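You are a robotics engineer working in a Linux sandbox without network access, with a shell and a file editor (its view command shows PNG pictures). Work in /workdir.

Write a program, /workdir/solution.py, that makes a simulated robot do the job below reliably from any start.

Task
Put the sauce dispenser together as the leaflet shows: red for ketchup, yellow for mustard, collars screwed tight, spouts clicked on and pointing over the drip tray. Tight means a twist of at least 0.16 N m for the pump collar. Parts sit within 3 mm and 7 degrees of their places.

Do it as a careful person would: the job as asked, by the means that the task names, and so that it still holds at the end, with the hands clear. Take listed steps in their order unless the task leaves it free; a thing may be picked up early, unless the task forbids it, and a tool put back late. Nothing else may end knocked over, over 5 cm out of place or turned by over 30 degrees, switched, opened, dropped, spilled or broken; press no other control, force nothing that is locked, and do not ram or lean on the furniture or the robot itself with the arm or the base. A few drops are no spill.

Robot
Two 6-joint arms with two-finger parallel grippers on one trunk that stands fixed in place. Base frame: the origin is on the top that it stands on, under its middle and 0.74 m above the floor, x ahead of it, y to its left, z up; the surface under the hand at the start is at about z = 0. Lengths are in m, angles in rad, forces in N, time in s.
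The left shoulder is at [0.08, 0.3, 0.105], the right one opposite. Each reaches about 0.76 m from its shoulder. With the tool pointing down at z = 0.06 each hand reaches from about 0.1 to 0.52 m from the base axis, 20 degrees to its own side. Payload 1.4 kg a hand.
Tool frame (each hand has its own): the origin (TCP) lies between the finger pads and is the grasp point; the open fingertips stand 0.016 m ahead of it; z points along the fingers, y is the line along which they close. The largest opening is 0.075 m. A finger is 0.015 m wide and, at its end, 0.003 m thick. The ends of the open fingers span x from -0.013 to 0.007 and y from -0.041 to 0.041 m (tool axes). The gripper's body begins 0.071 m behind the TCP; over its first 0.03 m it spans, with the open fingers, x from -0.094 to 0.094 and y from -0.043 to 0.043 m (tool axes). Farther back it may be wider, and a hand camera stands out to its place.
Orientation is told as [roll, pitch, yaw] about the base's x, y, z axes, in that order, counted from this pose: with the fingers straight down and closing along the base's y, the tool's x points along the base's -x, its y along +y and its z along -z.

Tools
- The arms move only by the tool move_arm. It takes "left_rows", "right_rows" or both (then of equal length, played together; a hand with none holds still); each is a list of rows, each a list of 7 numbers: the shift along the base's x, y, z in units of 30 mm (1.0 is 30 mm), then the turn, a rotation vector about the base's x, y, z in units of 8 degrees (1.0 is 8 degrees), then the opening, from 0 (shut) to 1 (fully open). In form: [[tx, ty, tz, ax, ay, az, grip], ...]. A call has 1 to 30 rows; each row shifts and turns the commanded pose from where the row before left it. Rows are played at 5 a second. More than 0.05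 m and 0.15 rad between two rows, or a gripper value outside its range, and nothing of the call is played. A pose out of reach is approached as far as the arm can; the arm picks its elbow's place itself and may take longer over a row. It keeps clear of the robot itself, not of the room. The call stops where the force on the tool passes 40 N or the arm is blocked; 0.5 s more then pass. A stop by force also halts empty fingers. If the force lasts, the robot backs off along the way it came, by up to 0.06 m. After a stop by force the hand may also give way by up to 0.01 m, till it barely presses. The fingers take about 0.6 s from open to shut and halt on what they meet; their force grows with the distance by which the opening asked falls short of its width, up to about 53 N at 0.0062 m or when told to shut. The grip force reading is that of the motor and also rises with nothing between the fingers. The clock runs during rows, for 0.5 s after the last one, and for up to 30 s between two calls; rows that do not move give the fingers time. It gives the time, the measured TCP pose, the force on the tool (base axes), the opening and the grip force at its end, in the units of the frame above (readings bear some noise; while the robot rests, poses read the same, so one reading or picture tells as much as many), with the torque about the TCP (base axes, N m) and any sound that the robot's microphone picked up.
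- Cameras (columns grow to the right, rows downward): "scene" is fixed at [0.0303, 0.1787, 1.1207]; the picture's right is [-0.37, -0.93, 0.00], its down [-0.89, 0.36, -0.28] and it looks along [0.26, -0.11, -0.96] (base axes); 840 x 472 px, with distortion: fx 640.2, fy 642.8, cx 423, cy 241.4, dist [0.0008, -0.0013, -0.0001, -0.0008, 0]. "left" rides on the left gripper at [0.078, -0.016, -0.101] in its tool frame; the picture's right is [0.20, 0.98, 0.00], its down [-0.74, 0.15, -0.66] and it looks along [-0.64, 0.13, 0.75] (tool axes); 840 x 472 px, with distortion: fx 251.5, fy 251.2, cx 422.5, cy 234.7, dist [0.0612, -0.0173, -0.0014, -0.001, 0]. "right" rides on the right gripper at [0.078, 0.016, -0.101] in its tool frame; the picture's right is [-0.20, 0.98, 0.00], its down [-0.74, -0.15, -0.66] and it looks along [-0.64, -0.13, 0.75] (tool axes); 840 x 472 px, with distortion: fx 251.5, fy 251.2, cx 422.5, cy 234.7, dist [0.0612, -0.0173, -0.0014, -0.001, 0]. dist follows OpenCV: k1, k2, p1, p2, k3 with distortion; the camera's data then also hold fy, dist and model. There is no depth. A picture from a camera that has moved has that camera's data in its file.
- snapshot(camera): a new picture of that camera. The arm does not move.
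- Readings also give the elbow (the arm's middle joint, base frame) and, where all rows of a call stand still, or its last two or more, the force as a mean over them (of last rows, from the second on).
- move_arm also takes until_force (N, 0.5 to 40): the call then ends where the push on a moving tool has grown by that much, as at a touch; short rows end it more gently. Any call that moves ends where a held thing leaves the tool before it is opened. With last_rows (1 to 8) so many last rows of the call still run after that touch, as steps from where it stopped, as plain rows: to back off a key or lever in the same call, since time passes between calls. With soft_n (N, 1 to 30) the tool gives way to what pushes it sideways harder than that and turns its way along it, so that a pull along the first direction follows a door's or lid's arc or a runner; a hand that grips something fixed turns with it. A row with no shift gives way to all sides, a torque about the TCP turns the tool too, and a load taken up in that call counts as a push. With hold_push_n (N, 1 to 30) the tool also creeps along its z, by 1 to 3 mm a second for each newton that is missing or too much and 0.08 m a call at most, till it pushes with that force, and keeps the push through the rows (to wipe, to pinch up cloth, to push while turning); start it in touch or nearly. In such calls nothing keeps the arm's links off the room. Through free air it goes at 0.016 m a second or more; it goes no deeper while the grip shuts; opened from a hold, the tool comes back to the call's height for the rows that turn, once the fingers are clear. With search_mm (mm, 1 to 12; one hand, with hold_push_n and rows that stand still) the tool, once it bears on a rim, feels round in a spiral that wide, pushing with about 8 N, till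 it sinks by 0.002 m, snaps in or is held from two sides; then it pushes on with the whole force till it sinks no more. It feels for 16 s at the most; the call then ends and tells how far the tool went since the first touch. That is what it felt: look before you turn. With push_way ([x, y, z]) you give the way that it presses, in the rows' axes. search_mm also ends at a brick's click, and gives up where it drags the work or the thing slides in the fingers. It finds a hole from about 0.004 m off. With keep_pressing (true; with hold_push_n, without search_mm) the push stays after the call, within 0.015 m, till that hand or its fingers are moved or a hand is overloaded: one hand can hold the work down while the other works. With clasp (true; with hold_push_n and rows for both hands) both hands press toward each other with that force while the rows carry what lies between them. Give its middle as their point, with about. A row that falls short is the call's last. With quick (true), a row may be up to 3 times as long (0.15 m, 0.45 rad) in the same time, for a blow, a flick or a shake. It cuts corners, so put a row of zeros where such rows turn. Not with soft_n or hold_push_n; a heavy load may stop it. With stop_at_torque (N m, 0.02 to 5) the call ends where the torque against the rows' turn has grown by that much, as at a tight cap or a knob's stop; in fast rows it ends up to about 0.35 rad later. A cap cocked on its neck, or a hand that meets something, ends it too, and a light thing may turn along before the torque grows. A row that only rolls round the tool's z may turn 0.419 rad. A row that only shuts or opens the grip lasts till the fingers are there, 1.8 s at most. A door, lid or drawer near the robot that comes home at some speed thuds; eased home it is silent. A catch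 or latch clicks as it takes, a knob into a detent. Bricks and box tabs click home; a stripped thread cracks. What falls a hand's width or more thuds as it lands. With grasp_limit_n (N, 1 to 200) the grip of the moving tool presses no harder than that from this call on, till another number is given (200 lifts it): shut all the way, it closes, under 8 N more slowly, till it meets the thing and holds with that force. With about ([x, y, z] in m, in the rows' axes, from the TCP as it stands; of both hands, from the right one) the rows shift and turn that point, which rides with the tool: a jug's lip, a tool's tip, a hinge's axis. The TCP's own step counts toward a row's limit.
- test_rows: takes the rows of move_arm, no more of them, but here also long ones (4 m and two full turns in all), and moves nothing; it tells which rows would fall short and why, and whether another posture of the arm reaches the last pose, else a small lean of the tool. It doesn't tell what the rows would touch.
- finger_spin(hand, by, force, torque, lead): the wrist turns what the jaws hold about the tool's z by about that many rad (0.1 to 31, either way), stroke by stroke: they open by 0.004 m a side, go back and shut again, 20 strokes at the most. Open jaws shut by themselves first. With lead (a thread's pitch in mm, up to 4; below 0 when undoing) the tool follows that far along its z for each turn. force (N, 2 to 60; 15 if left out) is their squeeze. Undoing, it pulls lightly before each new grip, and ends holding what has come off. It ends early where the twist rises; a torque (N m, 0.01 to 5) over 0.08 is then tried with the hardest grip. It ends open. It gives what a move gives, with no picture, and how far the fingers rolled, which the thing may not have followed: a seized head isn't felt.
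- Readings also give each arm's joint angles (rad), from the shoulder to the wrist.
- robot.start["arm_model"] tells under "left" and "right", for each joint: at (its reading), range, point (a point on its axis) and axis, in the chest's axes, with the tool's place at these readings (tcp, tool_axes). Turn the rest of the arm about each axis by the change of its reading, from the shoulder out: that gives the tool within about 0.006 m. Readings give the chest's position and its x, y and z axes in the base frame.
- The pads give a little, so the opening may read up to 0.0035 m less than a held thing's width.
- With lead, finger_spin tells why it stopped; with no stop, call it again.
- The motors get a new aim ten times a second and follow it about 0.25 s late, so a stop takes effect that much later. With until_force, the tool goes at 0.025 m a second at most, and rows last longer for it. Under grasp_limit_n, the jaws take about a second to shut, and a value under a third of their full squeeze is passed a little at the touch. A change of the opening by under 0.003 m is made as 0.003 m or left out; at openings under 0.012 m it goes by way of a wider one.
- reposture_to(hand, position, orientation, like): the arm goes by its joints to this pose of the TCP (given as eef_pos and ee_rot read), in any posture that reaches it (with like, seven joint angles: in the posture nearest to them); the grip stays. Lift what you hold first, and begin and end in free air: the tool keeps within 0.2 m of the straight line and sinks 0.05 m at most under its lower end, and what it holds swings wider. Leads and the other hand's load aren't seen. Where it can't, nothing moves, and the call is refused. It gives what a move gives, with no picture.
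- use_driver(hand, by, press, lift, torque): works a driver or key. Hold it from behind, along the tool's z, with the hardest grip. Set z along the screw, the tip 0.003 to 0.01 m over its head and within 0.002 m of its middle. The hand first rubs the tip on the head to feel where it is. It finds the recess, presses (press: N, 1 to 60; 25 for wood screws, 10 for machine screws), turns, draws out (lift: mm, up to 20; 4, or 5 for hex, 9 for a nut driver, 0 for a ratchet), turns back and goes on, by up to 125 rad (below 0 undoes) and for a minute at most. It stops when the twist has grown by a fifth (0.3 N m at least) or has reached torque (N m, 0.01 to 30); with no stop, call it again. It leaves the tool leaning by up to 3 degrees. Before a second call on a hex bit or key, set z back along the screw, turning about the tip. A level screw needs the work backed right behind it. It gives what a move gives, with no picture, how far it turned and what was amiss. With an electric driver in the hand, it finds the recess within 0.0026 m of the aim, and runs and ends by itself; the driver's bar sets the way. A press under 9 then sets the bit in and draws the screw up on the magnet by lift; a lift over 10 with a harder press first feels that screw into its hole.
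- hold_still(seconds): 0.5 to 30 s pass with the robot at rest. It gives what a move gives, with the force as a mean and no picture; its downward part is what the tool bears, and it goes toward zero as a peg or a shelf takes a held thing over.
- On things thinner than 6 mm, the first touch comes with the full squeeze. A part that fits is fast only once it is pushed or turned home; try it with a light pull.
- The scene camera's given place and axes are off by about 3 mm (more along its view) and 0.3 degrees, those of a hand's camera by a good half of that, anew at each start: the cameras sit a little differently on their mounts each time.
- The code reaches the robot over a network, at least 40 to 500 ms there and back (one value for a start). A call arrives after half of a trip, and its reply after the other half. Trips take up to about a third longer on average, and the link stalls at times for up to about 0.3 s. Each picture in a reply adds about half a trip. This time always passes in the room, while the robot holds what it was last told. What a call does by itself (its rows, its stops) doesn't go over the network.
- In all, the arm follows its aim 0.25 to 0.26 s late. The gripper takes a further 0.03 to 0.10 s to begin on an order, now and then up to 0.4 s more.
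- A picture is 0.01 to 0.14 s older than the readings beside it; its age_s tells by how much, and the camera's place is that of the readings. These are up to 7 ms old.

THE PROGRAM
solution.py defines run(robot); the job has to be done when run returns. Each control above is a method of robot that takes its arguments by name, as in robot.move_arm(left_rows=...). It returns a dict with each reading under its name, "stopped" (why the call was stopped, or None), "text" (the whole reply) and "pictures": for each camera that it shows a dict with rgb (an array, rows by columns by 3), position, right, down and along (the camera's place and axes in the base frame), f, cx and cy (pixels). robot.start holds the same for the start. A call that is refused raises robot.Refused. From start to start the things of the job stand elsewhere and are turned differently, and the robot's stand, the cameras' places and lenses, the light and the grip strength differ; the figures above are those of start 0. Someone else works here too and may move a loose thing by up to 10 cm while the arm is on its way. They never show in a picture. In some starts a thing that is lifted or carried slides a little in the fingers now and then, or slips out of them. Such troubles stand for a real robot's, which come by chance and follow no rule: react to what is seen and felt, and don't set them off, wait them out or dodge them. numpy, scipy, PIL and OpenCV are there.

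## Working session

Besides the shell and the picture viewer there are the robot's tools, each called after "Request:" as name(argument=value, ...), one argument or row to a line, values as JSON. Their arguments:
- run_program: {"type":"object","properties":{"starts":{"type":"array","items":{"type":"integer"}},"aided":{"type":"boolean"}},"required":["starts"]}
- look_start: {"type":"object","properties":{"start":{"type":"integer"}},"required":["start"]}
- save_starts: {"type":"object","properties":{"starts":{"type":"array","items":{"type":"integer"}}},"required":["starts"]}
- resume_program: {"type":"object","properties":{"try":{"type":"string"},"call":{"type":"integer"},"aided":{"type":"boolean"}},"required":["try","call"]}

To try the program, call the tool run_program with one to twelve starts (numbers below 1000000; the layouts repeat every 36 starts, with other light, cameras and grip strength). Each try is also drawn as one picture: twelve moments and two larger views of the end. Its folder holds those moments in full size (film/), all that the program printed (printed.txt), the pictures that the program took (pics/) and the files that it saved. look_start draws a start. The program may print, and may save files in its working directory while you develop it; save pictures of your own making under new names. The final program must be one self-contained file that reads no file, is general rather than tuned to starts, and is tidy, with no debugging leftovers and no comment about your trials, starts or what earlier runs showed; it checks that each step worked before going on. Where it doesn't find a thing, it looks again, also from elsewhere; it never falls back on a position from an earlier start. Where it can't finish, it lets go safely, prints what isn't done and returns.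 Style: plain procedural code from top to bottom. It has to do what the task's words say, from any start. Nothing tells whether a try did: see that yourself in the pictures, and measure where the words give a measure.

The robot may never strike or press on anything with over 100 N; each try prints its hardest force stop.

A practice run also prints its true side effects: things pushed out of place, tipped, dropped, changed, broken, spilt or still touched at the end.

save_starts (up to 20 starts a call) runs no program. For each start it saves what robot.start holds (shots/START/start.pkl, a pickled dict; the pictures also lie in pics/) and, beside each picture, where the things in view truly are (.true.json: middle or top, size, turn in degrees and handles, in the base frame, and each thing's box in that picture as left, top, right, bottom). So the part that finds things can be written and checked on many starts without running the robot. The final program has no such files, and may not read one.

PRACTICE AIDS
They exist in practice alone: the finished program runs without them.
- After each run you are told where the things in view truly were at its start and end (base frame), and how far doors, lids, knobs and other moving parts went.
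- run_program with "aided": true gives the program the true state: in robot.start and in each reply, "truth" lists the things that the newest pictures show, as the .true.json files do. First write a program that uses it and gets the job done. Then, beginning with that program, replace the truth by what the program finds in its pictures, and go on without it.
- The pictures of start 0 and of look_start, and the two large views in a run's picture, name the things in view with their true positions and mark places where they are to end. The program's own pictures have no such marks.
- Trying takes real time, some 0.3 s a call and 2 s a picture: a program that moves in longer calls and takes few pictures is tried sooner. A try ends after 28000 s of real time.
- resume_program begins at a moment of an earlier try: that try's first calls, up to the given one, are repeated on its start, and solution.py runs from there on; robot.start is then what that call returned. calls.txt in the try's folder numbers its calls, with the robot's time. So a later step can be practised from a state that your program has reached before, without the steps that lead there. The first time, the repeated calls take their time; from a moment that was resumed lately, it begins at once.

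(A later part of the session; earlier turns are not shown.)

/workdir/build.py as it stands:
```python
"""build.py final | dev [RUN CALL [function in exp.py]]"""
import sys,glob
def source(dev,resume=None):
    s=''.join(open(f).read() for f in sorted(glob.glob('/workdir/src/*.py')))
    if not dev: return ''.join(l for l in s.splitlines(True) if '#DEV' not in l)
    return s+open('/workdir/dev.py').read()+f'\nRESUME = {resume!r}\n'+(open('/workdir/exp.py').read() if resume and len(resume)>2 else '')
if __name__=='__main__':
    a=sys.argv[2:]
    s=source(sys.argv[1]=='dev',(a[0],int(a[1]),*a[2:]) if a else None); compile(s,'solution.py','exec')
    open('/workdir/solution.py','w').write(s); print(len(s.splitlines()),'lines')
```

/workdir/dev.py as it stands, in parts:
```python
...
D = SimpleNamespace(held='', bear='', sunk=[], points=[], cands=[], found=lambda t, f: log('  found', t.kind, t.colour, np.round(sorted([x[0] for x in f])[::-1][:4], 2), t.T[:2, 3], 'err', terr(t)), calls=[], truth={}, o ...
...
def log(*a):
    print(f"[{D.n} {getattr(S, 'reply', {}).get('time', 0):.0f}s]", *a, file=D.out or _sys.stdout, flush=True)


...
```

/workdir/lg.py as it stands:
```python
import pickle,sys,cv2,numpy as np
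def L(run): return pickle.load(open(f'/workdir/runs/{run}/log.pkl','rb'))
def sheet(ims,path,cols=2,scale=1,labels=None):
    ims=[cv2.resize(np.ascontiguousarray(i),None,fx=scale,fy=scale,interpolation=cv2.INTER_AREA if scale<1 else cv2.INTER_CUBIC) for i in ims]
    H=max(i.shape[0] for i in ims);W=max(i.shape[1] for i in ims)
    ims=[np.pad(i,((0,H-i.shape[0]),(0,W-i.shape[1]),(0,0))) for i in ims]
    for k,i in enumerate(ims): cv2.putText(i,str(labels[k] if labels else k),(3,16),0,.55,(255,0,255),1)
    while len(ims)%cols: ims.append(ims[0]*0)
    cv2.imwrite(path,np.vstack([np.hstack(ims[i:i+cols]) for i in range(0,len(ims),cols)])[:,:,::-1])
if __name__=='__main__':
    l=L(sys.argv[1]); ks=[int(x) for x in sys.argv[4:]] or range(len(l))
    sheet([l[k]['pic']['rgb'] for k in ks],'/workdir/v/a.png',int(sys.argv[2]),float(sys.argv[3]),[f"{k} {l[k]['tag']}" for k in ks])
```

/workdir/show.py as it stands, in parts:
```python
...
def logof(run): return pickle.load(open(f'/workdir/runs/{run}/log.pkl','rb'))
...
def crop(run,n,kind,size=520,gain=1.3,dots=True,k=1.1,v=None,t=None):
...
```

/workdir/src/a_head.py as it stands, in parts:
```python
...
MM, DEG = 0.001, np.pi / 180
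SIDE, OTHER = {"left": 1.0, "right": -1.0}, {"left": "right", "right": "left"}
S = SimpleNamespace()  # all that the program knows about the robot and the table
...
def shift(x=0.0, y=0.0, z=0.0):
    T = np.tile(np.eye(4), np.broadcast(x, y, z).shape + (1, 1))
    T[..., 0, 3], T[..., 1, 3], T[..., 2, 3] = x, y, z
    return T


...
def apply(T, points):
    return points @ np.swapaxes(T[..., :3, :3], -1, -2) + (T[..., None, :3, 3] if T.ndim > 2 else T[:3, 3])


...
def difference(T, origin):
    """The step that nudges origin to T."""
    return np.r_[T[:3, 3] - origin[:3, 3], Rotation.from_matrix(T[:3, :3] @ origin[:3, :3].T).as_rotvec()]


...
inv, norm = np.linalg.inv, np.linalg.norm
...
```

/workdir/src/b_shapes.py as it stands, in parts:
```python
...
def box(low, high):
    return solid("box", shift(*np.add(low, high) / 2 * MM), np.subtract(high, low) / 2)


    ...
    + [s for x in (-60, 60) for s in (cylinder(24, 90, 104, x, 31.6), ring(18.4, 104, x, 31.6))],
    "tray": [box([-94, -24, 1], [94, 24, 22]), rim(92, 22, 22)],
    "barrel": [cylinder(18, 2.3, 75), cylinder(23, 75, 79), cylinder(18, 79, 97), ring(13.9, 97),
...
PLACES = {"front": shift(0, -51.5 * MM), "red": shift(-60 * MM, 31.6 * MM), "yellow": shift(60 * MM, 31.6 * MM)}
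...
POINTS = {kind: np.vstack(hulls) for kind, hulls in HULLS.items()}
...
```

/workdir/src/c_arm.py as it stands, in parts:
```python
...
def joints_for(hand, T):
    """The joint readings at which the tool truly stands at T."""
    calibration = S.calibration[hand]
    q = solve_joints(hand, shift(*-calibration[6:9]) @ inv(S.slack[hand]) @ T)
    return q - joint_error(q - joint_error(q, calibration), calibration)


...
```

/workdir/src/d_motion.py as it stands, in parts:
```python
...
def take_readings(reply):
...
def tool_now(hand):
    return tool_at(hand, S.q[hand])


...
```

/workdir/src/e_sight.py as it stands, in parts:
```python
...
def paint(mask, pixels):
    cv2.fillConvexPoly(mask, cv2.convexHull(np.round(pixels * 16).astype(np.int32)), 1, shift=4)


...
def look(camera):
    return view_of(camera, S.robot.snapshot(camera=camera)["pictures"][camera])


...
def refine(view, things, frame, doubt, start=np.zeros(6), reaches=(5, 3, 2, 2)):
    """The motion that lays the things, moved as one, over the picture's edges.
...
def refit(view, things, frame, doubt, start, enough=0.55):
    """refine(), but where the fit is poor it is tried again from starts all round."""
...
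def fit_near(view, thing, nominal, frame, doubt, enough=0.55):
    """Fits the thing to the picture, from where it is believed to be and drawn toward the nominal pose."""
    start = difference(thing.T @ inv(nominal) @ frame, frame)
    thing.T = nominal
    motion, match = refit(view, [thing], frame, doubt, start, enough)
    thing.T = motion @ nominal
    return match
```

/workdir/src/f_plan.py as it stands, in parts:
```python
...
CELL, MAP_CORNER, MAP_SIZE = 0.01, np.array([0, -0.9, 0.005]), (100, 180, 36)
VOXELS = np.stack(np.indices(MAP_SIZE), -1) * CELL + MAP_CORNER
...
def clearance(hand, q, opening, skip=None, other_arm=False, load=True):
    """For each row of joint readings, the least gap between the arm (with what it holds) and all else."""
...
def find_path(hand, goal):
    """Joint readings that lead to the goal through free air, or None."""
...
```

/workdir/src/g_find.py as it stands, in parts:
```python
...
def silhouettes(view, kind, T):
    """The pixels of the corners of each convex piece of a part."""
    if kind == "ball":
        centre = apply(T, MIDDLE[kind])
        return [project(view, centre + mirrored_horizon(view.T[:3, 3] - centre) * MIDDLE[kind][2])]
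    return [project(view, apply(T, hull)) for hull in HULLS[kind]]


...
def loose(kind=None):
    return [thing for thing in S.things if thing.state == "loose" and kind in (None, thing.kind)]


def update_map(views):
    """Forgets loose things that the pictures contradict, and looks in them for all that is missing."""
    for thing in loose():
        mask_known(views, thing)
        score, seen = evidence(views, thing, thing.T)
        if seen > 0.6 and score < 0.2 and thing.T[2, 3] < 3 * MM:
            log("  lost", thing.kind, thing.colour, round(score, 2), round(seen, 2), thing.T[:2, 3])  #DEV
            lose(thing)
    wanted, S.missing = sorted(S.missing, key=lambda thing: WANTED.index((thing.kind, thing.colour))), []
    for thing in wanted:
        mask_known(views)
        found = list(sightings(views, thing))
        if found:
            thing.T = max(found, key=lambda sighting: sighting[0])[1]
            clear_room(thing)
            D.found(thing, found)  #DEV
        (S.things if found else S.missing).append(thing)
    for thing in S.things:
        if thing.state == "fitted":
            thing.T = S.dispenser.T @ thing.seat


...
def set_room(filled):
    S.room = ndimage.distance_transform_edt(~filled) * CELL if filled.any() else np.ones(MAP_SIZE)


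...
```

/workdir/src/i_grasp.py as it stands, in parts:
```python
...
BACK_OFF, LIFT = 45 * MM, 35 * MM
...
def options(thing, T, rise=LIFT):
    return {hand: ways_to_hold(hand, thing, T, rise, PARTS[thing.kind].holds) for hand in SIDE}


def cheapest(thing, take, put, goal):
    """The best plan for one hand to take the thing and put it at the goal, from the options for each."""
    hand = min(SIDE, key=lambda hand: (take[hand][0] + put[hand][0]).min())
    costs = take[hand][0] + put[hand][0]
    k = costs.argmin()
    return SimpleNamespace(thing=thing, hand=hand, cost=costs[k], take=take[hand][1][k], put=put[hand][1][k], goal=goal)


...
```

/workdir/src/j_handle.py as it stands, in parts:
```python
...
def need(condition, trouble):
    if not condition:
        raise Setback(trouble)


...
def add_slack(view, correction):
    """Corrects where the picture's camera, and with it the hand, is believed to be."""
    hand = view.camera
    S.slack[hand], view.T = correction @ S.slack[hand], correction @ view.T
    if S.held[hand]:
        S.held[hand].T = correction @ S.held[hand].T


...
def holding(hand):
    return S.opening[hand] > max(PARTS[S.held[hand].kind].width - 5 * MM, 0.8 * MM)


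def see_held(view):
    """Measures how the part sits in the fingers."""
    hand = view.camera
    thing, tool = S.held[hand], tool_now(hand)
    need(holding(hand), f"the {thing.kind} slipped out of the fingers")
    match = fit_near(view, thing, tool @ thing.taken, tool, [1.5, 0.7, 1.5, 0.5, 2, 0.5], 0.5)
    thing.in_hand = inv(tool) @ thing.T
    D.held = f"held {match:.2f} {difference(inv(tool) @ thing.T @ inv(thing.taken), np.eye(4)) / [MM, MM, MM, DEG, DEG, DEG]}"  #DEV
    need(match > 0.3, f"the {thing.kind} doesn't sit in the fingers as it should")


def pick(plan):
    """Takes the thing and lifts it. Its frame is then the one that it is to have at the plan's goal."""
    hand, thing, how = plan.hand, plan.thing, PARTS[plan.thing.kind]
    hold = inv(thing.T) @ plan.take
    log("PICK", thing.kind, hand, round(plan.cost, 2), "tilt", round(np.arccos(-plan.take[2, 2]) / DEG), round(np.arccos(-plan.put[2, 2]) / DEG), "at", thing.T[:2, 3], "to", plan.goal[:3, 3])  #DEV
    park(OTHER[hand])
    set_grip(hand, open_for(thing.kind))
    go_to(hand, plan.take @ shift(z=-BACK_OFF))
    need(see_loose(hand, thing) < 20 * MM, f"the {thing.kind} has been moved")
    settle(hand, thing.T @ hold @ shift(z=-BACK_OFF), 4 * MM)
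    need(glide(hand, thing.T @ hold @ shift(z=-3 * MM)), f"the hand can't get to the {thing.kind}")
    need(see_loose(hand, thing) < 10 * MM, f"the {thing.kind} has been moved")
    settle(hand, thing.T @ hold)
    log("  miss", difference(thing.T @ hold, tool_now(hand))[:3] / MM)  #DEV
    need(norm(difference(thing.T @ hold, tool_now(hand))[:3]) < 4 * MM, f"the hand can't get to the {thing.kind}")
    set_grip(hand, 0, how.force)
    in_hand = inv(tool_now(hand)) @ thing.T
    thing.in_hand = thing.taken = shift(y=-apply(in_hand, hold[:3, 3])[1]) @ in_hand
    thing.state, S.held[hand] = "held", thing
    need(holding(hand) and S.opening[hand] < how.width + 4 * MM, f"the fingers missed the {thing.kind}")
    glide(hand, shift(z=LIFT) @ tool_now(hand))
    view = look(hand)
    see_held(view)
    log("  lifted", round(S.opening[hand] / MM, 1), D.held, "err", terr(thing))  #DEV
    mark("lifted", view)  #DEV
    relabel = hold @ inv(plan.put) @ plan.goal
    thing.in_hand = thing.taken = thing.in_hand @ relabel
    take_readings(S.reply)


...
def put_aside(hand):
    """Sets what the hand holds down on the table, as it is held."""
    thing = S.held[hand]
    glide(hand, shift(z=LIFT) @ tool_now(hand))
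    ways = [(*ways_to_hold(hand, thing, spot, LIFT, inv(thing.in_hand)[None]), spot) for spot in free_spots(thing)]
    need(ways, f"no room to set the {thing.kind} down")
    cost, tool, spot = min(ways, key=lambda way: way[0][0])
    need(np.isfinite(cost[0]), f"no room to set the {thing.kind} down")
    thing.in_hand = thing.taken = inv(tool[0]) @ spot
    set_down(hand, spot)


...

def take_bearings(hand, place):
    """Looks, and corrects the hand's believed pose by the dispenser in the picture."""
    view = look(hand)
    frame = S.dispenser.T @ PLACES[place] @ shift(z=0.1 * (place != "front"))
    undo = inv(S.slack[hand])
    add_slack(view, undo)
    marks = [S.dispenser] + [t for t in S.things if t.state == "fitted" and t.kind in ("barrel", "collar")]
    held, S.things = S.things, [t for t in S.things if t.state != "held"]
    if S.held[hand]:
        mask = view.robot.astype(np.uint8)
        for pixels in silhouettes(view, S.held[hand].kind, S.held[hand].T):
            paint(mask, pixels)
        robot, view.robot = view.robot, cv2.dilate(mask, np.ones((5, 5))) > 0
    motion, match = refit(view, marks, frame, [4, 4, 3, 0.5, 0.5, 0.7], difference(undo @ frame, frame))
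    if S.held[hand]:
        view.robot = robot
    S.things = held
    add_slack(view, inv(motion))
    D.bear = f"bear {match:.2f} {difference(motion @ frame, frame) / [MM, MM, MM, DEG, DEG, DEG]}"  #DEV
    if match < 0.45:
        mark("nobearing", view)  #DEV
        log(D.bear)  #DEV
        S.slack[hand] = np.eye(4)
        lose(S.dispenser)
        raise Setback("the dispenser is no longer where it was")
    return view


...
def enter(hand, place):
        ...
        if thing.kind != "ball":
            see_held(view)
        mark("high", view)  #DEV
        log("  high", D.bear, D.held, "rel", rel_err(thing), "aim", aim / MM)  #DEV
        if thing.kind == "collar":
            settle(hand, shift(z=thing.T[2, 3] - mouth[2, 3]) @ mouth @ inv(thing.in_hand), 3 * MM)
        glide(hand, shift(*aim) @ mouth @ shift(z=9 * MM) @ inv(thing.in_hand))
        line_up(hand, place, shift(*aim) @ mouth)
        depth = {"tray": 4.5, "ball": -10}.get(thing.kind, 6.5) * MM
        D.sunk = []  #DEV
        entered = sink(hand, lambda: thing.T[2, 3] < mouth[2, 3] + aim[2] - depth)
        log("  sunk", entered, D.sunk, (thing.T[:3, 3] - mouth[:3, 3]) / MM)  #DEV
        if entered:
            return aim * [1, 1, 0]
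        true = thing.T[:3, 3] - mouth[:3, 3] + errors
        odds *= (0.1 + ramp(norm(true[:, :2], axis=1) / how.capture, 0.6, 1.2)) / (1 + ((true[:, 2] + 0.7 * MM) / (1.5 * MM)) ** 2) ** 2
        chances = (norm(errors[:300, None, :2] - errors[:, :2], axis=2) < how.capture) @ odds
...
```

```bash
cd /workdir && cat show.py off.py; ls; ls runs; cat t.py | head -60
```

```text
"""show.py RUN [-s scale] [-c cols] [-z x0,y0,x1,y1] [-r] idx...   (no idx: list)"""
import sys,pickle,glob,argparse
import build
from lg import sheet
exec(compile(build.source(True),'sol','exec'))
def logof(run): return pickle.load(open(f'/workdir/runs/{run}/log.pkl','rb'))
import functools,os
@functools.lru_cache(None)
def files_of(run):
    fs=sorted((f for f in glob.glob(f'/workdir/runs/{run}/pics/*.png') if int(os.path.basename(f).split('_')[0])>0),key=lambda f:int(os.path.basename(f).split('_')[0]))
    ns=[p['rgb'] for c in logof(run)['calls'][1:] if isinstance(c[2],dict) for p in (c[2].get('pictures') or {}).values()]
    return dict(zip(ns[::-1],fs[::-1]))
def rgb_of(run,n,cam): return cv2.imread(files_of(run)[n] if n else f'/workdir/runs/{run}/pics/000_{cam}.png')[:,:,::-1].copy()
class RS:
    def __init__(s,start): s.start=start
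def restore(run,lg,m):
    begin(RS(lg.get('first') or lg['calls'][0][2]))
    S.missing=[]; D.truth=m['truth']
    S.things,S.q,S.opening,S.calibration=m['things'],dict(m['q']),m['opening'],m['calibration']
    vars(S).update(m.get('extra',{}))
    S.dispenser=next((t for t in S.things if t.kind=='dispenser'),None)
    rgb=rgb_of(run,m['n'],m['camera'])
    v=SimpleNamespace(camera=m['camera'],T=m['T'],f=m['f'],centre=m['centre'],dist=m['dist'],rgb=rgb,tones=None,n=m['n'],image=cv2.GaussianBlur(rgb.astype(np.float32),(0,0),.6))
    v.q=S.q.get(m['camera']); v.robot=robot_mask(v)
    return v
def overlay(v,sc=1,robot=True,dots=True,gain=1.0):
    im=cv2.resize(np.clip(v.rgb*gain,0,255).astype(np.uint8),None,fx=sc,fy=sc,interpolation=cv2.INTER_CUBIC)
    if robot:
        cs,_=cv2.findContours(cv2.resize(v.robot.astype(np.uint8),None,fx=sc,fy=sc,interpolation=0),cv2.RETR_LIST,cv2.CHAIN_APPROX_NONE); cv2.drawContours(im,cs,-1,(255,0,255),1)
    for t in S.things if dots else []:
        e=edge_terms(v,t,t.T[:3,3],2)
        if e:
            for u in e.pixels: cv2.circle(im,tuple(np.round((u+.5)*sc-.5).astype(int)),0 if sc<2.5 else 1,(0,255,0) if t.state!='held' else (0,255,255),-1)
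    return im
def crop(run,n,kind,size=520,gain=1.3,dots=True,k=1.1,v=None,t=None):
    if v is None:
        lg=logof(run); m=[m for m in lg['views'] if m['n']==n][-1]; v=restore(run,lg,m)
    if t is None: t=min((t for t in S.things if t.kind==kind),key=lambda t:norm(middle_of(t)-apply(v.T,np.array([0,0,.13]))))
    p=middle_of(t); d=(p-v.T[:3,3])@v.T[:3,2]; u=project(v,p); sc=size/2/(RADIUS[t.kind]/d*v.f[0]*k)
    im=cv2.warpAffine(np.clip(v.rgb*float(gain),0,255).astype(np.uint8),np.array([[sc,0,size/2-sc*u[0]],[0,sc,size/2-sc*u[1]]]),(size,size),flags=cv2.INTER_CUBIC)
    for t in S.things if dots else []:
        e=edge_terms(v,t,t.T[:3,3],2)
        for w in e.pixels if e else []: cv2.circle(im,tuple(np.round((w-u)*sc+size/2).astype(int)),1,(0,255,0),-1)
    return im
if __name__=='__main__':
    ap=argparse.ArgumentParser();ap.add_argument('run');ap.add_argument('idx',nargs='*',type=int);ap.add_argument('-s',type=float,default=1);ap.add_argument('-c',type=int,default=2)
    ap.add_argument('-z');ap.add_argument('-r',action='store_true');ap.add_argument('-p',action='store_true');ap.add_argument('-g',type=float,default=1.0);a=ap.parse_args()
    lg=logof(a.run)
    if not a.idx: print(' '.join(f"{m['n']}:{m['tag']}" for m in lg['views'])); sys.exit()
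    ims=[];labels=[]
    for n in a.idx:
        m=[m for m in lg['views'] if m['n']==n][-1]
        im=overlay(restore(a.run,lg,m),a.s,a.r,not a.p,a.g)
        if a.z: x0,y0,x1,y1=[int(int(x)*a.s) for x in a.z.split(',')]; im=im[y0:y1,x0:x1]
        ims.append(im);labels.append(f"{n} {m['tag']}")
    sheet(ims,'/workdir/v/a.png',a.c,1,labels)
from show import *
import json
def load(s):
    st=pickle.load(open(f'/workdir/shots/{s}/start.pkl','rb')); begin(RS(st))
    tr={c:json.load(open(f'/workdir/shots/{s}/pics/000_{c}.true.json'))['things'] for c in ('scene','left','right')}
    allt={(t['name'],tuple(t['centre'])):t for c in tr for t in tr[c]}
    D.truth=list(allt.values())
    vs={}
    for c in tr: vs[c]=view_of(c,st['pictures'][c]); vs[c].rgb=st['pictures'][c]['rgb']
    return vs,tr
an.py
ba.py
ba2.py
ba3.py
build.py
cal1.pkl
cal2.pkl
cal3.pkl
cal4.pkl
calib.py
crop.py
dev.py
errm.py
exp.py
exp1.py
exp_old.py
hx.py
hx2.py
jl.py
lg.py
maps.py
mont.py
off.py
old
pics
pl.py
runs
shots
show.py
solution.py
src
start0
t.py
t1.py
t2.py
tr.py
v
003_start4
004_start4
005_start21
005_start4
005_start40
006_start4
007_start0
007_start4
008_start0
009_start4
010_start4
011_start4
012_start21
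013_start21
014_start21
015_start21
016_start21
from show import *
run='016_start21'; lg=logof(run)
ms=[m for m in lg['views'] if m['tag'] in('loose',)][:10]+[m for m in lg['views'] if m['tag'] in ('high','hover')][::4]
V=[]
for m in ms:
    v=restore(run,lg,m); t=[t for t in S.things if t.kind=='tray'][0]
    tool=v.T@inv(nudged(S.mount['left'],S.calibration['left'][9:]))
    if m['tag']=='loose': t.T=shift(z=-S.slack['left'][2,3])@t.T; v.T=shift(z=-S.slack['left'][2,3])@v.T
    V.append((v,t,t.T,tool,m,S.dispenser))
S.things=[]
for z0 in (0,1.5,3):
 for wall in (2,2.5):
  SOLIDS['tray'][:]=[box([-94, -24, z0], [94, 24, 22])]; SHAPES['tray'][:]=SOLIDS['tray']+[rim(94-wall,24-wall,22)]
  L=[];H=[]
  for v,t,T0,tool,m,d in V:
    D.truth=m['truth']
    if m['tag']=='loose': t.T=T0; ma=fit_standing(v,t,2); L.append([ma,*terr(t)[:3]])
    else:
        nom=shift(*v.T[:3,2]*.003)@tool@t.taken; nom=tool@shift(y=-(inv(tool)@nom)[1,3]+t.taken[1,3])@inv(tool)@nom
        t.T=nom; ma=fit_near(v,t,nom,tool,[2,.3,2,.3,1,.3],0.5); H.append([ma,*(terr(t)-terr(d))[:3]])
  L=np.array(L);H=np.array(H); print(z0,wall,'loose',np.median(L,0).round(2),L.std(0).round(2),'held',np.median(H,0).round(2),H.std(0).round(2))
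```

```bash
cd /workdir && cut -c1-230 runs/016_start21/dbg.txt | head -70; cat exp.py | head -30
```

```text
[10 16s]   found dispenser None [1.48 1.47 0.83] [0.316 0.069] err [-1.1  0.8  0.   0.4]
[10 16s]   found tray None [1.62 1.62 1.02 1.01] [0.466 0.403] err [-2.7  0.   0.1  0. ]
[10 16s]   found plunger red [1.44 0.79] [ 0.321 -0.182] err [-2.   0.2 -0. ]
[10 16s]   found plunger yellow [1.24] [0.442 0.13 ] err [-1.7  0.3 -0. ]
[10 16s]   found spout red [1.3  1.02 0.95 0.94] [0.246 0.259] err [-2.  -0.6  0.  -0.1]
[10 16s]   found spout yellow [1.31 0.93 0.91 0.9 ] [ 0.424 -0.326] err [-4.2  0.1  0.  -0.5]
[10 16s]   found rest None [1.55] [ 0.428 -0.209] err None
[10 16s]   found collar None [1.47 1.15] [ 0.215 -0.119] err [-2.   0.3  0. ]
[10 16s]   found collar None [1.15] [0.136 0.422] err [-2.3  1.8 -0. ]
[10 16s]   found barrel None [1.47 1.3 ] [ 0.406 -0.111] err [-1.9  0.3 -0.5]
[10 16s]   found barrel None [1.3] [0.148 0.023] err [-1.7  0.2 -0.5]
[10 16s]   found spring None [1.25 1.07 0.92 0.87] [0.438 0.24 ] err [-1.  1.  0.]
[10 16s]   found spring None [1.07 0.92 0.87] [0.191 0.183] err [-1.  2.  0.]
[10 16s]   found ball None [1.33 1.26 1.01] [ 0.513 -0.234] err [-2.   0.  -0.5]
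[10 16s]   found ball None [1.26 1.01] [ 0.447 -0.043] err [-1.   1.  -0.5]
[32 60s] calibration [0.78 0.79 0.79 0.85 0.9  0.82 0.81 0.84 0.82 0.82 0.79 0.8  0.82] {'left': (array([-0.15, -0.07, -0.5 , -1.96,  0.92,  0.07]), array([-12. ,  -0.3,   2.3,   0.6,   0.9,   0.1])), 'right': (array([-0.14, -0.29
[32 60s] SURVEY [] missing []
[33 60s]   lost barrel None 0.2 1.0 [0.15  0.023]
[33 60s] PICK tray left 1.65 tilt 0 0 at [0.468 0.403] to [0.266 0.069 0.005]
[36 73s]   loose tray 0.59 0.91 [-3.511  1.179  0.   ] err [-4.2  1.2  0.1 -0.5]
[39 76s]   loose tray 0.69 0.93 [0.251 0.273 0.   ] err [-3.9  1.5  0.1 -0.2]
[41 78s]   miss [-0.847 -0.474  0.127]
[44 81s]   lifted 2.2 held 0.93 [ 0.385 -1.256 -0.916  0.138  1.192  0.302] err [-4.6  2.   0.  -0.5]
[46 87s]   high bear 0.77 [-0.408 -0.418 -0.388 -0.028 -0.453 -0.059] held 0.88 [ 1.289 -0.83  -2.657  0.068 -0.547 -0.153] rel (array([-3.6,  1.7,  5.5]), 0) aim [0. 0. 0.]
[68 105s]   lined 4 16 0.9 bear 0.78 [-2.137 -1.47  -0.112 -0.155 -0.097 -0.247] held 0.95 [ 1.075  0.449 -0.554 -0.113 -0.681 -0.176] rel (array([-2.1,  1.8,  3.5]), 0)
[71 108s]   sunk False [38.3, 37.4] [0.04 0.03 2.25]
[73 110s]   high bear 0.78 [-1.936 -0.969 -0.14  -0.052 -0.053 -0.17 ] held 0.91 [ 1.547  0.488 -0.147 -0.072 -2.37  -0.057] rel (array([-1.5,  2.3,  3.8]), 1) aim [-1.226  2.049  2.146]
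[91 124s]   lined 4 12 0.8 bear 0.75 [-1.799 -1.118 -0.272 -0.108 -0.139 -0.283] held 0.92 [ 1.452  0.421 -0.23  -0.073 -2.418 -0.085] rel (array([-1.4,  2.3,  3.5]), 0)
[96 130s]   sunk False [39.6, 36.8, 35.7, 35.1] [-2.063  3.773 -1.26 ]
[98 131s]   high bear 0.75 [-2.025 -0.716 -0.506 -0.049 -0.111 -0.388] held 0.94 [ 1.665 -0.735 -2.395  0.097 -2.501 -0.191] rel (array([-2.7,  2.2,  5.2]), 1) aim [-0.22   0.445  0.618]
[117 147s]   lined 4 13 1.4 bear 0.71 [-1.925 -1.124 -0.082 -0.125 -0.183 -0.351] held 0.90 [ 1.413  0.425 -0.278 -0.087 -2.412 -0.095] rel (array([-1.5,  1.6,  3.2]), 1)
[120 150s]   sunk False [39.1, 39.0] [ 0.896 -0.192  3.749]
[122 151s]   high bear 0.78 [-2.039 -0.537 -0.383 -0.034  0.039 -0.219] held 0.92 [ 1.373  0.548  0.182 -0.078 -2.677 -0.221] rel (array([-1.7,  2.2,  2.9]), 1) aim [-0.631  1.693  2.126]
[137 164s]   lined 3 10 0.8 bear 0.76 [-2.493 -1.668 -0.457 -0.03  -0.295 -0.516] held 0.94 [ 1.409  0.43  -0.159 -0.085 -2.472 -0.121] rel (array([-2. ,  1.6,  3.3]), 1)
[143 170s]   sunk False [39.2, 36.5, 35.2, 35.2, 34.8] [-0.743  4.348 -1.551]
[145 172s]   high bear 0.76 [-2.253 -1.041 -0.194 -0.079  0.049 -0.22 ] held 0.92 [ 1.354  0.511 -0.054 -0.083 -3.008 -0.177] rel (array([-2.1,  1.4,  3. ]), 1) aim [-0.907  0.872  0.625]
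[154 178s]   lined 2 5 1.1 bear 0.73 [-2.529 -0.959 -0.003 -0.06  -0.024 -0.316] held 0.93 [ 1.338  0.381 -0.262 -0.096 -3.47  -0.101] rel (array([-1.9,  1.2,  3.3]), 0)
[160 185s]   sunk False [38.2, 35.7, 34.5, 34.2, 33.8] [-0.499  2.283 -2.414]
[162 186s]   high bear 0.78 [-2.379 -0.358 -0.321  0.014  0.063 -0.254] held 0.91 [ 1.316  0.449 -0.187 -0.098 -3.877 -0.169] rel (array([-1.6,  1.4,  3.2]), 1) aim [-0.294 -1.345 -0.463]
[172 194s]   lined 2 6 1.0 bear 0.62 [-2.519 -1.373 -0.786  0.321 -0.356 -0.321] held 0.91 [ 1.278  0.406 -0.303 -0.102 -3.832 -0.091] rel (array([-2. ,  1. ,  3.8]), 1)
[175 197s]   sunk False [39.4, 39.3] [ 0.765 -1.372  4.431]
[177 199s]   high bear 0.77 [-2.59  -1.037 -0.08   0.029 -0.013 -0.326] held 0.81 [ 0.448  0.433  0.136 -0.147 -2.865 -0.251] rel (array([-1.9,  1.5,  2.8]), 1) aim [-1.477 -0.043  0.182]
[189 209s]   lined 2 8 1.0 bear 0.66 [-1.828 -1.609 -0.685 -0.052 -0.352 -0.45 ] held 0.92 [ 1.457 -0.896 -2.308  0.126 -2.689 -0.264] rel (array([-3.9,  1.6,  4.8]), 1)
[193 213s]   sunk False [33.4, 33.3, 33.1] [-2.319  1.598 -0.735]
[195 214s]   high bear 0.75 [-2.247 -1.44  -0.411 -0.079 -0.106 -0.326] held 0.94 [ 1.5   -0.842 -2.428  0.113 -3.872 -0.175] rel (array([-2.9,  1.9,  5.9]), 1) aim [-1.228 -1.077 -0.125]
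[234 248s]   lined 7 30 1.2 bear 0.73 [-2.658 -1.34  -0.12   0.08  -0.176 -0.348] held 0.72 [ 0.175 -0.918 -2.191  0.094 -2.83  -0.532] rel (array([-3.3, -1.5,  9.2]), 2)
[240 254s]   sunk False [39.2, 36.8, 35.8, 35.6, 35.2] [-2.189 -0.437  0.483]
[242 255s]   high bear 0.77 [-2.829 -0.859 -0.271  0.079  0.011 -0.391] held 0.91 [ 0.739 -0.886 -2.578  0.113 -6.011 -0.22 ] rel (array([-3.2,  1.2,  5.4]), 2) aim [ 2.089 -0.084  0.194]
[249 261s]   lined 1 4 0.6 bear 0.75 [-2.353 -1.271 -0.336 -0.084 -0.056 -0.32 ] held 0.91 [ 0.381  0.339 -0.244 -0.084 -5.995 -0.3  ] rel (array([-1.8,  0.3,  2.7]), 1)
[252 264s]   sunk False [40.7, 39.5] [2.774 1.063 3.879]
[254 266s] SETBACK the tray won't go into its place
[262 279s]   set down [30.0, 28.4, 28.2, 27.9] [0.316 0.399 0.002]
[267 285s]   lost spout red 0.0 1.0 [0.248 0.259]
[267 285s]   found spout red [1.17 0.94 0.92 0.9 ] [0.328 0.242] err [-0.7 -0.8  0.  -0.5]
[267 285s] PICK tray left 1.26 tilt 0 0 at [0.316 0.399] to [0.266 0.069 0.005]
[270 288s]   loose tray 0.71 0.85 [0.361 0.92  0.   ] err [-5.   2.1  0.1 -0.2]
[272 290s]   loose tray 0.66 0.96 [-0.195  0.183  0.   ] err [-5.1  2.2  0.1 -0.2]
[274 292s]   miss [-0.404  0.232 -1.318]
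[277 295s]   lifted 2.2 held 0.91 [-0.031 -0.662  0.198  0.155  0.877 -0.105] err [-5.6  1.9 -0.3 -0.1]
[279 301s]   high bear 0.73 [-0.533 -0.645 -0.602  0.006 -0.443 -0.136] held 0.89 [-0.055 -1.316 -1.99   0.171  1.079  0.065] rel (array([-3. ,  2.2,  3.9]), 0) aim [0. 0. 0.]
[316 333s]   lined 7 28 1.7 bear 0.75 [-1.3   -1.711 -0.652 -0.131 -0.386 -0.462] held 0.79 [ 0.907 -0.469 -1.438  0.046 -2.245 -0.109] rel (array([-2.7,  2.2,  4.9]), 1)
[319 336s]   sunk False [35.0, 34.9] [-0.42   1.548 -1.466]
[321 337s]   high bear 0.77 [-1.592 -1.056 -0.683  0.091 -0.327 -0.325] held 0.89 [ 0.809 -0.008 -0.385 -0.001 -1.874  0.07 ] rel (array([-2.2,  2.1,  3.1]), 1) aim [ 0.54  -0.634 -0.645]
[362 373s]   lined 7 32 5.1 bear 0.68 [-0.686 -1.583 -0.688 -0.074 -0.527 -0.324] held 0.92 [ 0.974 -1.215 -2.57   0.214 -2.35  -0.163] rel (array([-2.8,  2.5,  5.2]), 1)
[362 373s] SETBACK the tray can't be lined up
[369 387s]   set down [31.2, 30.6, 29.2] [0.278 0.359 0.003]
[374 393s]   found barrel None [1.24] [0.15  0.023] err [ 0.  -0.2 -0.5]
[374 393s] PICK tray left 1.26 tilt 0 0 at [0.278 0.359] to [0.266 0.069 0.005]
[377 396s]   loose tray 0.68 0.73 [0.939 1.775 0.   ] err [-4.2  0.1  0.1 -0.1]
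[379 398s]   loose tray 0.62 0.97 [-0.465 -0.002  0.   ] err [-4.7  0.1  0.1  0.4]
def run(robot): pass
```

```bash
cd /workdir && ls runs/016_start21 | head; python3 show.py 016_start21 | cut -c1-900
```

```text
calls.txt
dbg.txt
film
film.png
log.pkl
pics
printed.txt
solution.py
7:scene 10:scene 0:survey 7:survey 10:survey 12:survey 14:survey 16:survey 18:survey 20:survey 23:survey 25:survey 27:survey 29:survey 31:survey 36:loose 39:loose 44:lifted 46:high 68:hover 73:high 91:hover 98:high 117:hover 122:high 137:hover 145:high 154:hover 162:high 172:hover 177:high 189:hover 195:high 230:hover 242:high 249:hover 270:loose 272:loose 277:lifted 279:high 316:hover 321:high 358:hover 377:loose 379:loose 388:lifted 390:high 427:hover 447:loose 449:loose 454:lifted 456:high 483:hover 488:high 502:hover 508:high 518:hover 524:high 530:hover 536:high 540:hover 547:high 558:hover 565:high 574:hover 581:high 588:hover 595:high 599:hover 621:loose 623:loose 627:lifted 629:high 666:hover 676:high 688:hover 693:high 730:hover 739:high 772:hover 781:high 791:hover 798:high 809:hover 815:high 826:hover 833:high 837:hover 844:high 848:hover 871:loose 873:loose 879:lifted 881:hig
```

```bash
cd /workdir && cat > t.py <<'E'
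from show import *
run='016_start21'
ims=[crop(run,n,'tray',560,1.8,dots=False,k=1.0) for n in (39,44,68,143-6)]
sheet(ims,'v/a.png',2,1,['39','44','68','137'])
E
python3 t.py
```

```text
(no output)
```

View /workdir/v/a.png

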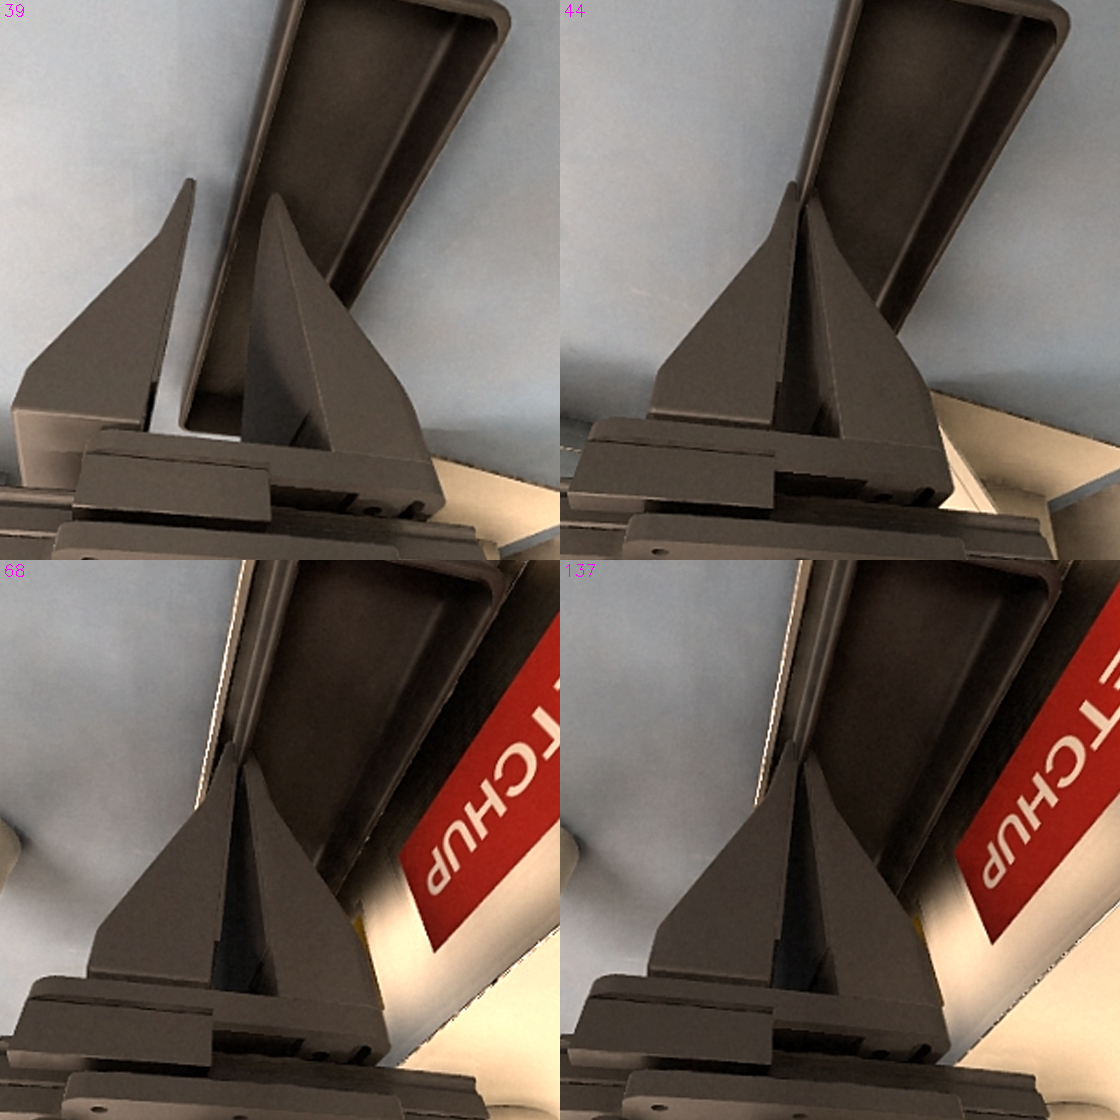

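```bash
cd /workdir && python3 - <<'E'
import re
def sub(f,a,b):
    s=open('src/'+f).read(); assert s.count(a)==1,(f,a,s.count(a)); open('src/'+f,'w').write(s.replace(a,b))
sub('b_shapes.py','box([-94, -24, 1], [94, 24, 22])','box([-94, -24, 2.5], [94, 24, 22])')
sub('g_find.py','seen > 0.6 and score < 0.2','seen > 0.6 and score < 0.1')
s=open('src/j_handle.py').read()
a=s.index('def see_held'); b=s.index('def pick(')
s=s[:a]+'''def measure_held(view):
    """Measures how the part sits in the fingers."""
    thing, tool = S.held[view.camera], tool_now(view.camera)
    match = fit_near(view, thing, thing.T, tool, [1.5, 0.7, 1.5, 0.5, 2, 0.5], 0.5)
    D.held = f"held {match:.2f} {difference(inv(tool) @ thing.T @ inv(thing.in_hand), np.eye(4)) / [MM, MM, MM, DEG, DEG, DEG]}"  #DEV
    thing.in_hand = inv(tool) @ thing.T
    need(match > 0.3, f"the {thing.kind} doesn't sit in the fingers as it should")


def check_held(view):
    """Measures the part anew if the picture shows that it has slid in the fingers."""
    thing = S.held[view.camera]
    need(holding(view.camera), f"the {thing.kind} slipped out of the fingers")
    motion, match = refine(view, [thing], tool_now(view.camera), [0.15] * 6, reaches=(4, 2, 2))
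    points = apply(thing.T, POINTS[thing.kind])
    slid = norm(apply(motion, points) - points, axis=1).mean()
    D.held = f"same {match:.2f} {slid / MM:.2f}"  #DEV
    if match < 0.45 or slid > 0.7 * MM:
        log("    slid?", D.held)  #DEV
        measure_held(view)


'''+s[b:]
s=s.replace('''    thing.in_hand = thing.taken = shift(y=-apply(in_hand, hold[:3, 3])[1]) @ in_hand
''','''    thing.in_hand = shift(y=-apply(in_hand, hold[:3, 3])[1]) @ in_hand
''')
s=s.replace('''    view = look(hand)
    see_held(view)
    log("  lifted"''','''    need(holding(hand), f"the {thing.kind} slipped out of the fingers")
    view = look(hand)
    measure_held(view)
    log("  lifted"''')
s=s.replace('''    relabel = hold @ inv(plan.put) @ plan.goal
    thing.in_hand = thing.taken = thing.in_hand @ relabel
''','''    thing.in_hand = thing.in_hand @ hold @ inv(plan.put) @ plan.goal
''')
s=s.replace('thing.in_hand = thing.taken = inv(tool[0]) @ spot','thing.in_hand = inv(tool[0]) @ spot')
a=s.index('    held, S.things = S.things'); b=s.index('    add_slack(view, inv(motion))')
s=s[:a]+'''    motion, match = refit(past_held(view), marks, frame, [4, 4, 3, 0.5, 0.5, 0.7], difference(undo @ frame, frame))
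'''+s[b:]
s=s.replace('def take_bearings(','''def past_held(view):
    """The picture without the pixels at and near what its hand holds."""
    thing, mask = S.held[view.camera], view.robot.astype(np.uint8)
    for pixels in silhouettes(view, thing.kind, thing.T) if thing else []:
        paint(mask, pixels)
    return SimpleNamespace(**{**vars(view), "robot": cv2.dilate(mask, np.ones((5, 5))) > 0})


def take_bearings(''')
s=s.replace('            see_held(view)','            check_held(view)')
s=s.replace('{"tray": 4.5, "ball": -10}','{"tray": 2.2, "ball": -10}')
open('src/j_handle.py','w').write(s)
E
grep -n "taken\|see_held" src/*; python3 build.py dev 016_start21 32
```

```text
src/j_handle.py:6:    """Something didn't go as planned; the step is taken up again."""
1954 lines
```

Request:
resume_program(
  try="016_start21",
  call=32,
  aided=true,
)

```text
start 21: the program ran to its end; ended at 216 s after 142 calls; force stops 0; side effects: none; picture: runs/017_start21/film.png
truly, at the start (base frame, m): sauce dispenser middle [0.317, 0.068, 0.052], turned -91.0 degrees; drip tray middle [0.469, 0.403, 0.011], turned 102.0 degrees; pump barrel middle [0.15, 0.023, 0.049], turned -12.0 degrees; valve ball middle [0.448, -0.044, 0.01], turned 118.0 degrees; pump spring middle [0.192, 0.181, 0.02], turned 172.0 degrees; pump plunger middle [0.323, -0.182, 0.04], turned -66.0 degrees; pump barrel middle [0.408, -0.111, 0.049], turned -60.0 degrees; valve ball middle [0.515, -0.234, 0.01], turned -29.0 degrees; pump spring middle [0.439, 0.239, 0.02], turned 16.0 degrees; pump plunger middle [0.444, 0.13, 0.04], turned -131.0 degrees; pump collar middle [0.138, 0.42, 0.02], turned -161.0 degrees; pump spout middle [0.25, 0.293, 0.015], turned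 177.0 degrees; pump collar middle [0.217, -0.119, 0.02], turned 94.0 degrees; pump spout middle [0.462, -0.323, 0.015], turned 95.0 degrees; ball rest middle [0.43, -0.21, 0.007], turned -90.0 degrees; leaflet middle [0.658, 0.093, 0.133], turned -92.0 degrees
truly, at the end (base frame, m): sauce dispenser middle [0.317, 0.068, 0.052], turned -91.0 degrees; drip tray middle [0.265, 0.069, 0.015], turned 89.0 degrees; pump barrel middle [0.349, 0.129, 0.078], turned 32.0 degrees; valve ball middle [0.448, -0.044, 0.01], turned 118.0 degrees; pump spring middle [0.192, 0.181, 0.02], turned 172.0 degrees; pump plunger middle [0.323, -0.182, 0.04], turned -66.0 degrees; pump barrel middle [0.348, 0.009, 0.078], turned -60.0 degrees; valve ball middle [0.515, -0.234, 0.01], turned -29.0 degrees; pump spring middle [0.439, 0.239, 0.02], turned 16.0 degrees; pump plunger middle [0.444, 0.13, 0.04], turned -131.0 degrees; pump collar middle [0.138, 0.42, 0.02], turned -161.0 degrees; pump spout middle [0.25, 0.293, 0.015], turned 177.0 degrees; pump collar middle [0.217, -0.119, 0.02], turned 94.0 degrees; pump spout middle [0.462, -0.323, 0.015], turned 95.0 degrees
Setback: the tray isn't in its place
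Setback: no free way for the arm
Setback: no free way for the arm
Setback: no free way for the arm
Setback: no free way for the arm
Setback: no free way for the arm
Setback: no free way for the arm
left [('ball', 'red'), ('ball', 'yellow'), ('spring', 'red'), ('spring', 'yellow'), ('plunger', 'red'), ('plunger', 'yellow'), ('collar', 'red'), ('tighten', 'red'), ('collar', 'yellow'), ('tighten', 'yellow'), ('spout', 'red'), ('spout', 'yellow')]
```

```bash
cd /workdir; cut -c1-250 runs/017_start21/dbg.txt
```

```text
[33 60s] PICK tray left 1.65 tilt 0 0 at [0.468 0.403] to [0.266 0.069 0.005]
[36 67s]   loose tray 0.72 0.79 [-1.459  0.847  0.   ] err [-2.1  0.9  1.2 -0.5]
[39 70s]   loose tray 0.7 0.85 [ 0.871 -0.999  0.   ] err [-1.2 -0.1  1.2 -0.4]
[41 72s]   miss [-0.813 -0.514  0.499]
[44 75s]   lifted 2.4 held 0.78 [ 0.517  0.899 -0.55  -0.157  1.112  0.592] err [-1.5 -0.2  1.4  0.1]
[46 81s]   high bear 0.75 [-0.602 -0.889 -0.559 -0.113 -0.417 -0.022] same 0.87 0.31 rel (array([-0.4, -1.5, -0.7]), 1) aim [0. 0. 0.]
[55 88s]   lined 2 5 1.1 bear 0.77 [-1.822 -1.614 -0.048 -0.127 -0.109 -0.22 ] same 0.87 0.44 rel (array([ 0. , -1.6, -1.7]), 0)
[58 91s]   sunk True [36.7, 33.2] [-0.638  2.134 -3.575]
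[58 91s]   lowered [-0.638  2.134  1.425] [-0.1, -0.8, -0.3]
[61 94s]   seated 0.89 [-0.452  1.689  2.888  2.458 -0.192  0.558] bear 0.79 [-1.691 -0.879 -0.128 -0.18   0.063 -0.167] ('drip tray', [0.265, 0.071, 0.019], 90.0, 2, [0.004, 0.033])
[61 94s] SETBACK the tray isn't in its place
[64 97s] PICK tray left 1.4 tilt 2 0 at [0.265 0.071] to [0.266 0.069 0.005]
[67 100s]   loose tray 0.82 0.82 [-1.669 -0.512 -0.666] err [-1.9 -1.  -0.5 -0.9]
[70 103s]   loose tray 0.88 0.88 [ 0.544 -0.756  0.652] err [-1.3 -1.7  0.1 -0.6]
[71 104s]   miss [-0.366 -0.738  0.089]
[74 107s]   lifted 2.2 held 0.82 [-0.53  -0.049 -0.76  -0.101  3.224  0.087] err [-2.  -1.  -0.5  0.5]
[76 109s]   high bear 0.75 [-1.386 -1.477  0.028 -0.309 -0.132 -0.03 ] same 0.79 0.13 rel (array([-0.5, -0.5, -1. ]), 2) aim [0. 0. 0.]
[83 114s]   lined 1 4 0.9 bear 0.72 [-1.542 -1.565  0.074 -0.302 -0.104 -0.011] same 0.73 0.08 rel (array([-0.5, -0.3, -1.4]), 3)
[87 118s]   sunk True [38.7, 35.4, 32.4] [-1.576  1.852 -5.218]
[87 118s]   lowered [-1.576  1.852 -0.218] [-0.5, 0.5, -0.6]
[90 122s]   seated 0.89 [-0.887  0.063 -0.697  0.429 -0.149 -0.103] bear 0.81 [-1.942 -0.825 -0.16  -0.214  0.153 -0.159] ('drip tray', [0.265, 0.069, 0.015], 89.0, 0, [0.004, 0.026])
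[90 122s] DONE tray front
[91 122s] PICK barrel left 0.95 tilt 24 24 at [0.15  0.023] to [0.35  0.128 0.031]
[94 126s]   loose barrel 0.6 0.88 [-2.136 -2.933 -0.   ] err [-2.1 -3.3 -0.5]
[97 130s]   loose barrel 0.58 0.87 [-0.209  0.109  0.   ] err [-2.3 -3.2 -0.5]
[98 131s]   miss [-0.411 -0.488  0.169]
[101 134s]   lifted 34.8 held 0.82 [ 1.392  0.414 -0.864  0.378 -0.174 -0.177] err [-1.3 -1.5 -0.2]
[103 138s]   high bear 0.87 [-0.903  0.602 -0.975  0.129 -0.115  0.02 ] same 0.84 0.09 rel (array([-0.5, -0.1, -0.1]), 1) aim [0. 0. 0.]
[109 142s]   lined 1 3 1.0 bear 0.84 [-0.544  1.25  -0.86   0.205  0.013  0.113] same 0.82 0.10 rel (array([-0.1, -0.1,  0.3]), 1)
[113 147s]   sunk True [202.7, 197.4, 192.3] [-0.63  -0.782 -9.736]
[118 155s]   lowered [-1.531  0.304 -0.511] [1.3, -1.4, -0.7]
[121 158s]   seated 0.83 [ 0.148  0.458 -0.322 -0.215  0.044  0.   ] bear 0.80 [-1.278  0.217 -0.52   0.29   0.083  0.083] ('pump barrel', [0.349, 0.129, 0.078], 32.0, 0, [0.029, 0.126])
[121 158s] DONE barrel red
[122 158s] PICK barrel left 1.51 tilt 35 35 at [ 0.408 -0.111] to [0.348 0.008 0.031]
[125 162s]   loose barrel 0.52 0.91 [-1.608 -0.743 -0.   ] err [-1.9 -1.  -0.5]
[127 164s]   loose barrel 0.41 0.91 [0.436 0.208 0.   ] err [-1.5 -0.8 -0.5]
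[131 169s]   miss [ 0.527  0.049 -0.918]
[134 172s]   lifted 34.1 held 0.92 [ 0.6    0.496 -0.195  0.311  0.046 -0.245] err [-1.3  0.2 -0.2]
[136 175s]   high bear 0.87 [-0.112  0.218  0.011 -0.251  0.151  0.064] same 0.89 0.04 rel (array([-1.2, -0.5,  0.9]), 1) aim [0. 0. 0.]
[142 180s]   lined 1 3 0.4 bear 0.88 [-0.05  -0.159 -0.387 -0.288 -0.028  0.016] same 0.90 0.03 rel (array([-0.8,  0.3,  1. ]), 1)
[146 184s]   sunk True [202.7, 198.1, 192.5] [ -0.363   0.962 -10.722]
[151 192s]   lowered [-1.923  1.595 -0.2  ] [2.2, -2.0, 1.1]
[154 195s]   seated 0.8 [ 0.469 -0.703 -0.511 -0.129 -0.229  0.   ] bear 0.76 [-1.043  0.52   0.578 -0.152  0.203  0.047] ('pump barrel', [0.348, 0.009, 0.078], -60.0, 0, [0.029, 0.126])
[154 195s] DONE barrel yellow
[155 195s] PICK ball right 2.08 tilt 12 35 at [ 0.447 -0.043] to [0.35  0.128 0.128]
[157 201s] SETBACK no free way for the arm
[160 204s] PICK ball right 2.08 tilt 12 35 at [ 0.447 -0.043] to [0.35  0.128 0.128]
[161 205s] SETBACK no free way for the arm
[163 206s] PICK ball right 2.08 tilt 12 35 at [ 0.447 -0.043] to [0.35  0.128 0.128]
[164 208s] SETBACK no free way for the arm
[166 209s] PICK ball right 2.08 tilt 12 35 at [ 0.447 -0.043] to [0.35  0.128 0.128]
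[167 210s] SETBACK no free way for the arm
[169 211s] PICK ball right 2.08 tilt 12 35 at [ 0.447 -0.043] to [0.35  0.128 0.128]
[170 212s] SETBACK no free way for the arm
[172 213s] PICK ball right 2.08 tilt 12 35 at [ 0.447 -0.043] to [0.35  0.128 0.128]
[173 215s] SETBACK no free way for the arm
[174 216s] cpu 4
```

```bash
cd /workdir && cat >> show.py <<'E'
E
cat > cp.py <<'E'
from show import *
def at(run,n=None,upto=None):
    """State at checkpoint n (last if None), with readings of call upto."""
    lg=logof(run); pts=lg['points']; p=pts[-1] if n is None else [p for p in pts if p[0]==n][0]
    vars(S).update(p[2]); set_room(np.unpackbits(p[2]['room']).reshape(MAP_SIZE)>0)
    calls=[c for c in lg['calls'] if isinstance(c[2],dict)]
    n0=first_n(run); take_readings(calls[(upto or p[0])-n0][2]); S.robot=None
    return lg,p[1]
def first_n(run):
    lg=logof(run); calls=[c for c in lg['calls'] if isinstance(c[2],dict)]
    for i,c in enumerate(calls):
        if c[0]=='snapshot': return list(c[2]['pictures'].values())[0]['rgb']-i
E
cat > t.py <<'E'
from cp import *
lg,steps=at('017_start21',154,157)
print(S.q)
thing=min(loose('ball'),key=lambda t:abs(t.T[1,3]))
goal=S.dispenser.T@PLACES['red']@shift(z=.128)
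S.slack = {hand: np.eye(4) for hand in SIDE}
plan=cheapest(thing,options(thing,thing.T),options(thing,goal,.012),goal)
q=joints_for('right',plan.take@shift(z=-BACK_OFF)); print(q, plan.take)
for oa in (0,1): print(clearance('right',np.array([S.q['right'],q]),S.opening['right'],other_arm=oa))
print(find_path('right',q))
print(np.argwhere(S.room==0).shape)
lab,n=ndimage.label(S.room==0)
for i in range(1,n+1): v=VOXELS[lab==i]; print(v.min(0),v.max(0))
E
python3 t.py
```

```text
{'left': array([ 0.904, -0.758,  1.753,  1.186,  0.008,  0.012]), 'right': array([-0.906, -0.758,  1.566,  1.382,  0.009,  0.014])}
[ 0.598  0.666  1.143  1.053 -0.013 -0.1  ] [[-0.847 -0.5    0.18   0.447]
 [-0.489  0.866  0.104 -0.043]
 [-0.208  0.    -0.978  0.021]
 [ 0.     0.     0.     1.   ]]
[0.01  0.013]
[0.01  0.013]
None
(235242, 3)
[ 0.09  -0.9    0.005] [0.99  0.88  0.355]
[0.09  0.83  0.005] [0.68  0.89  0.355]
```

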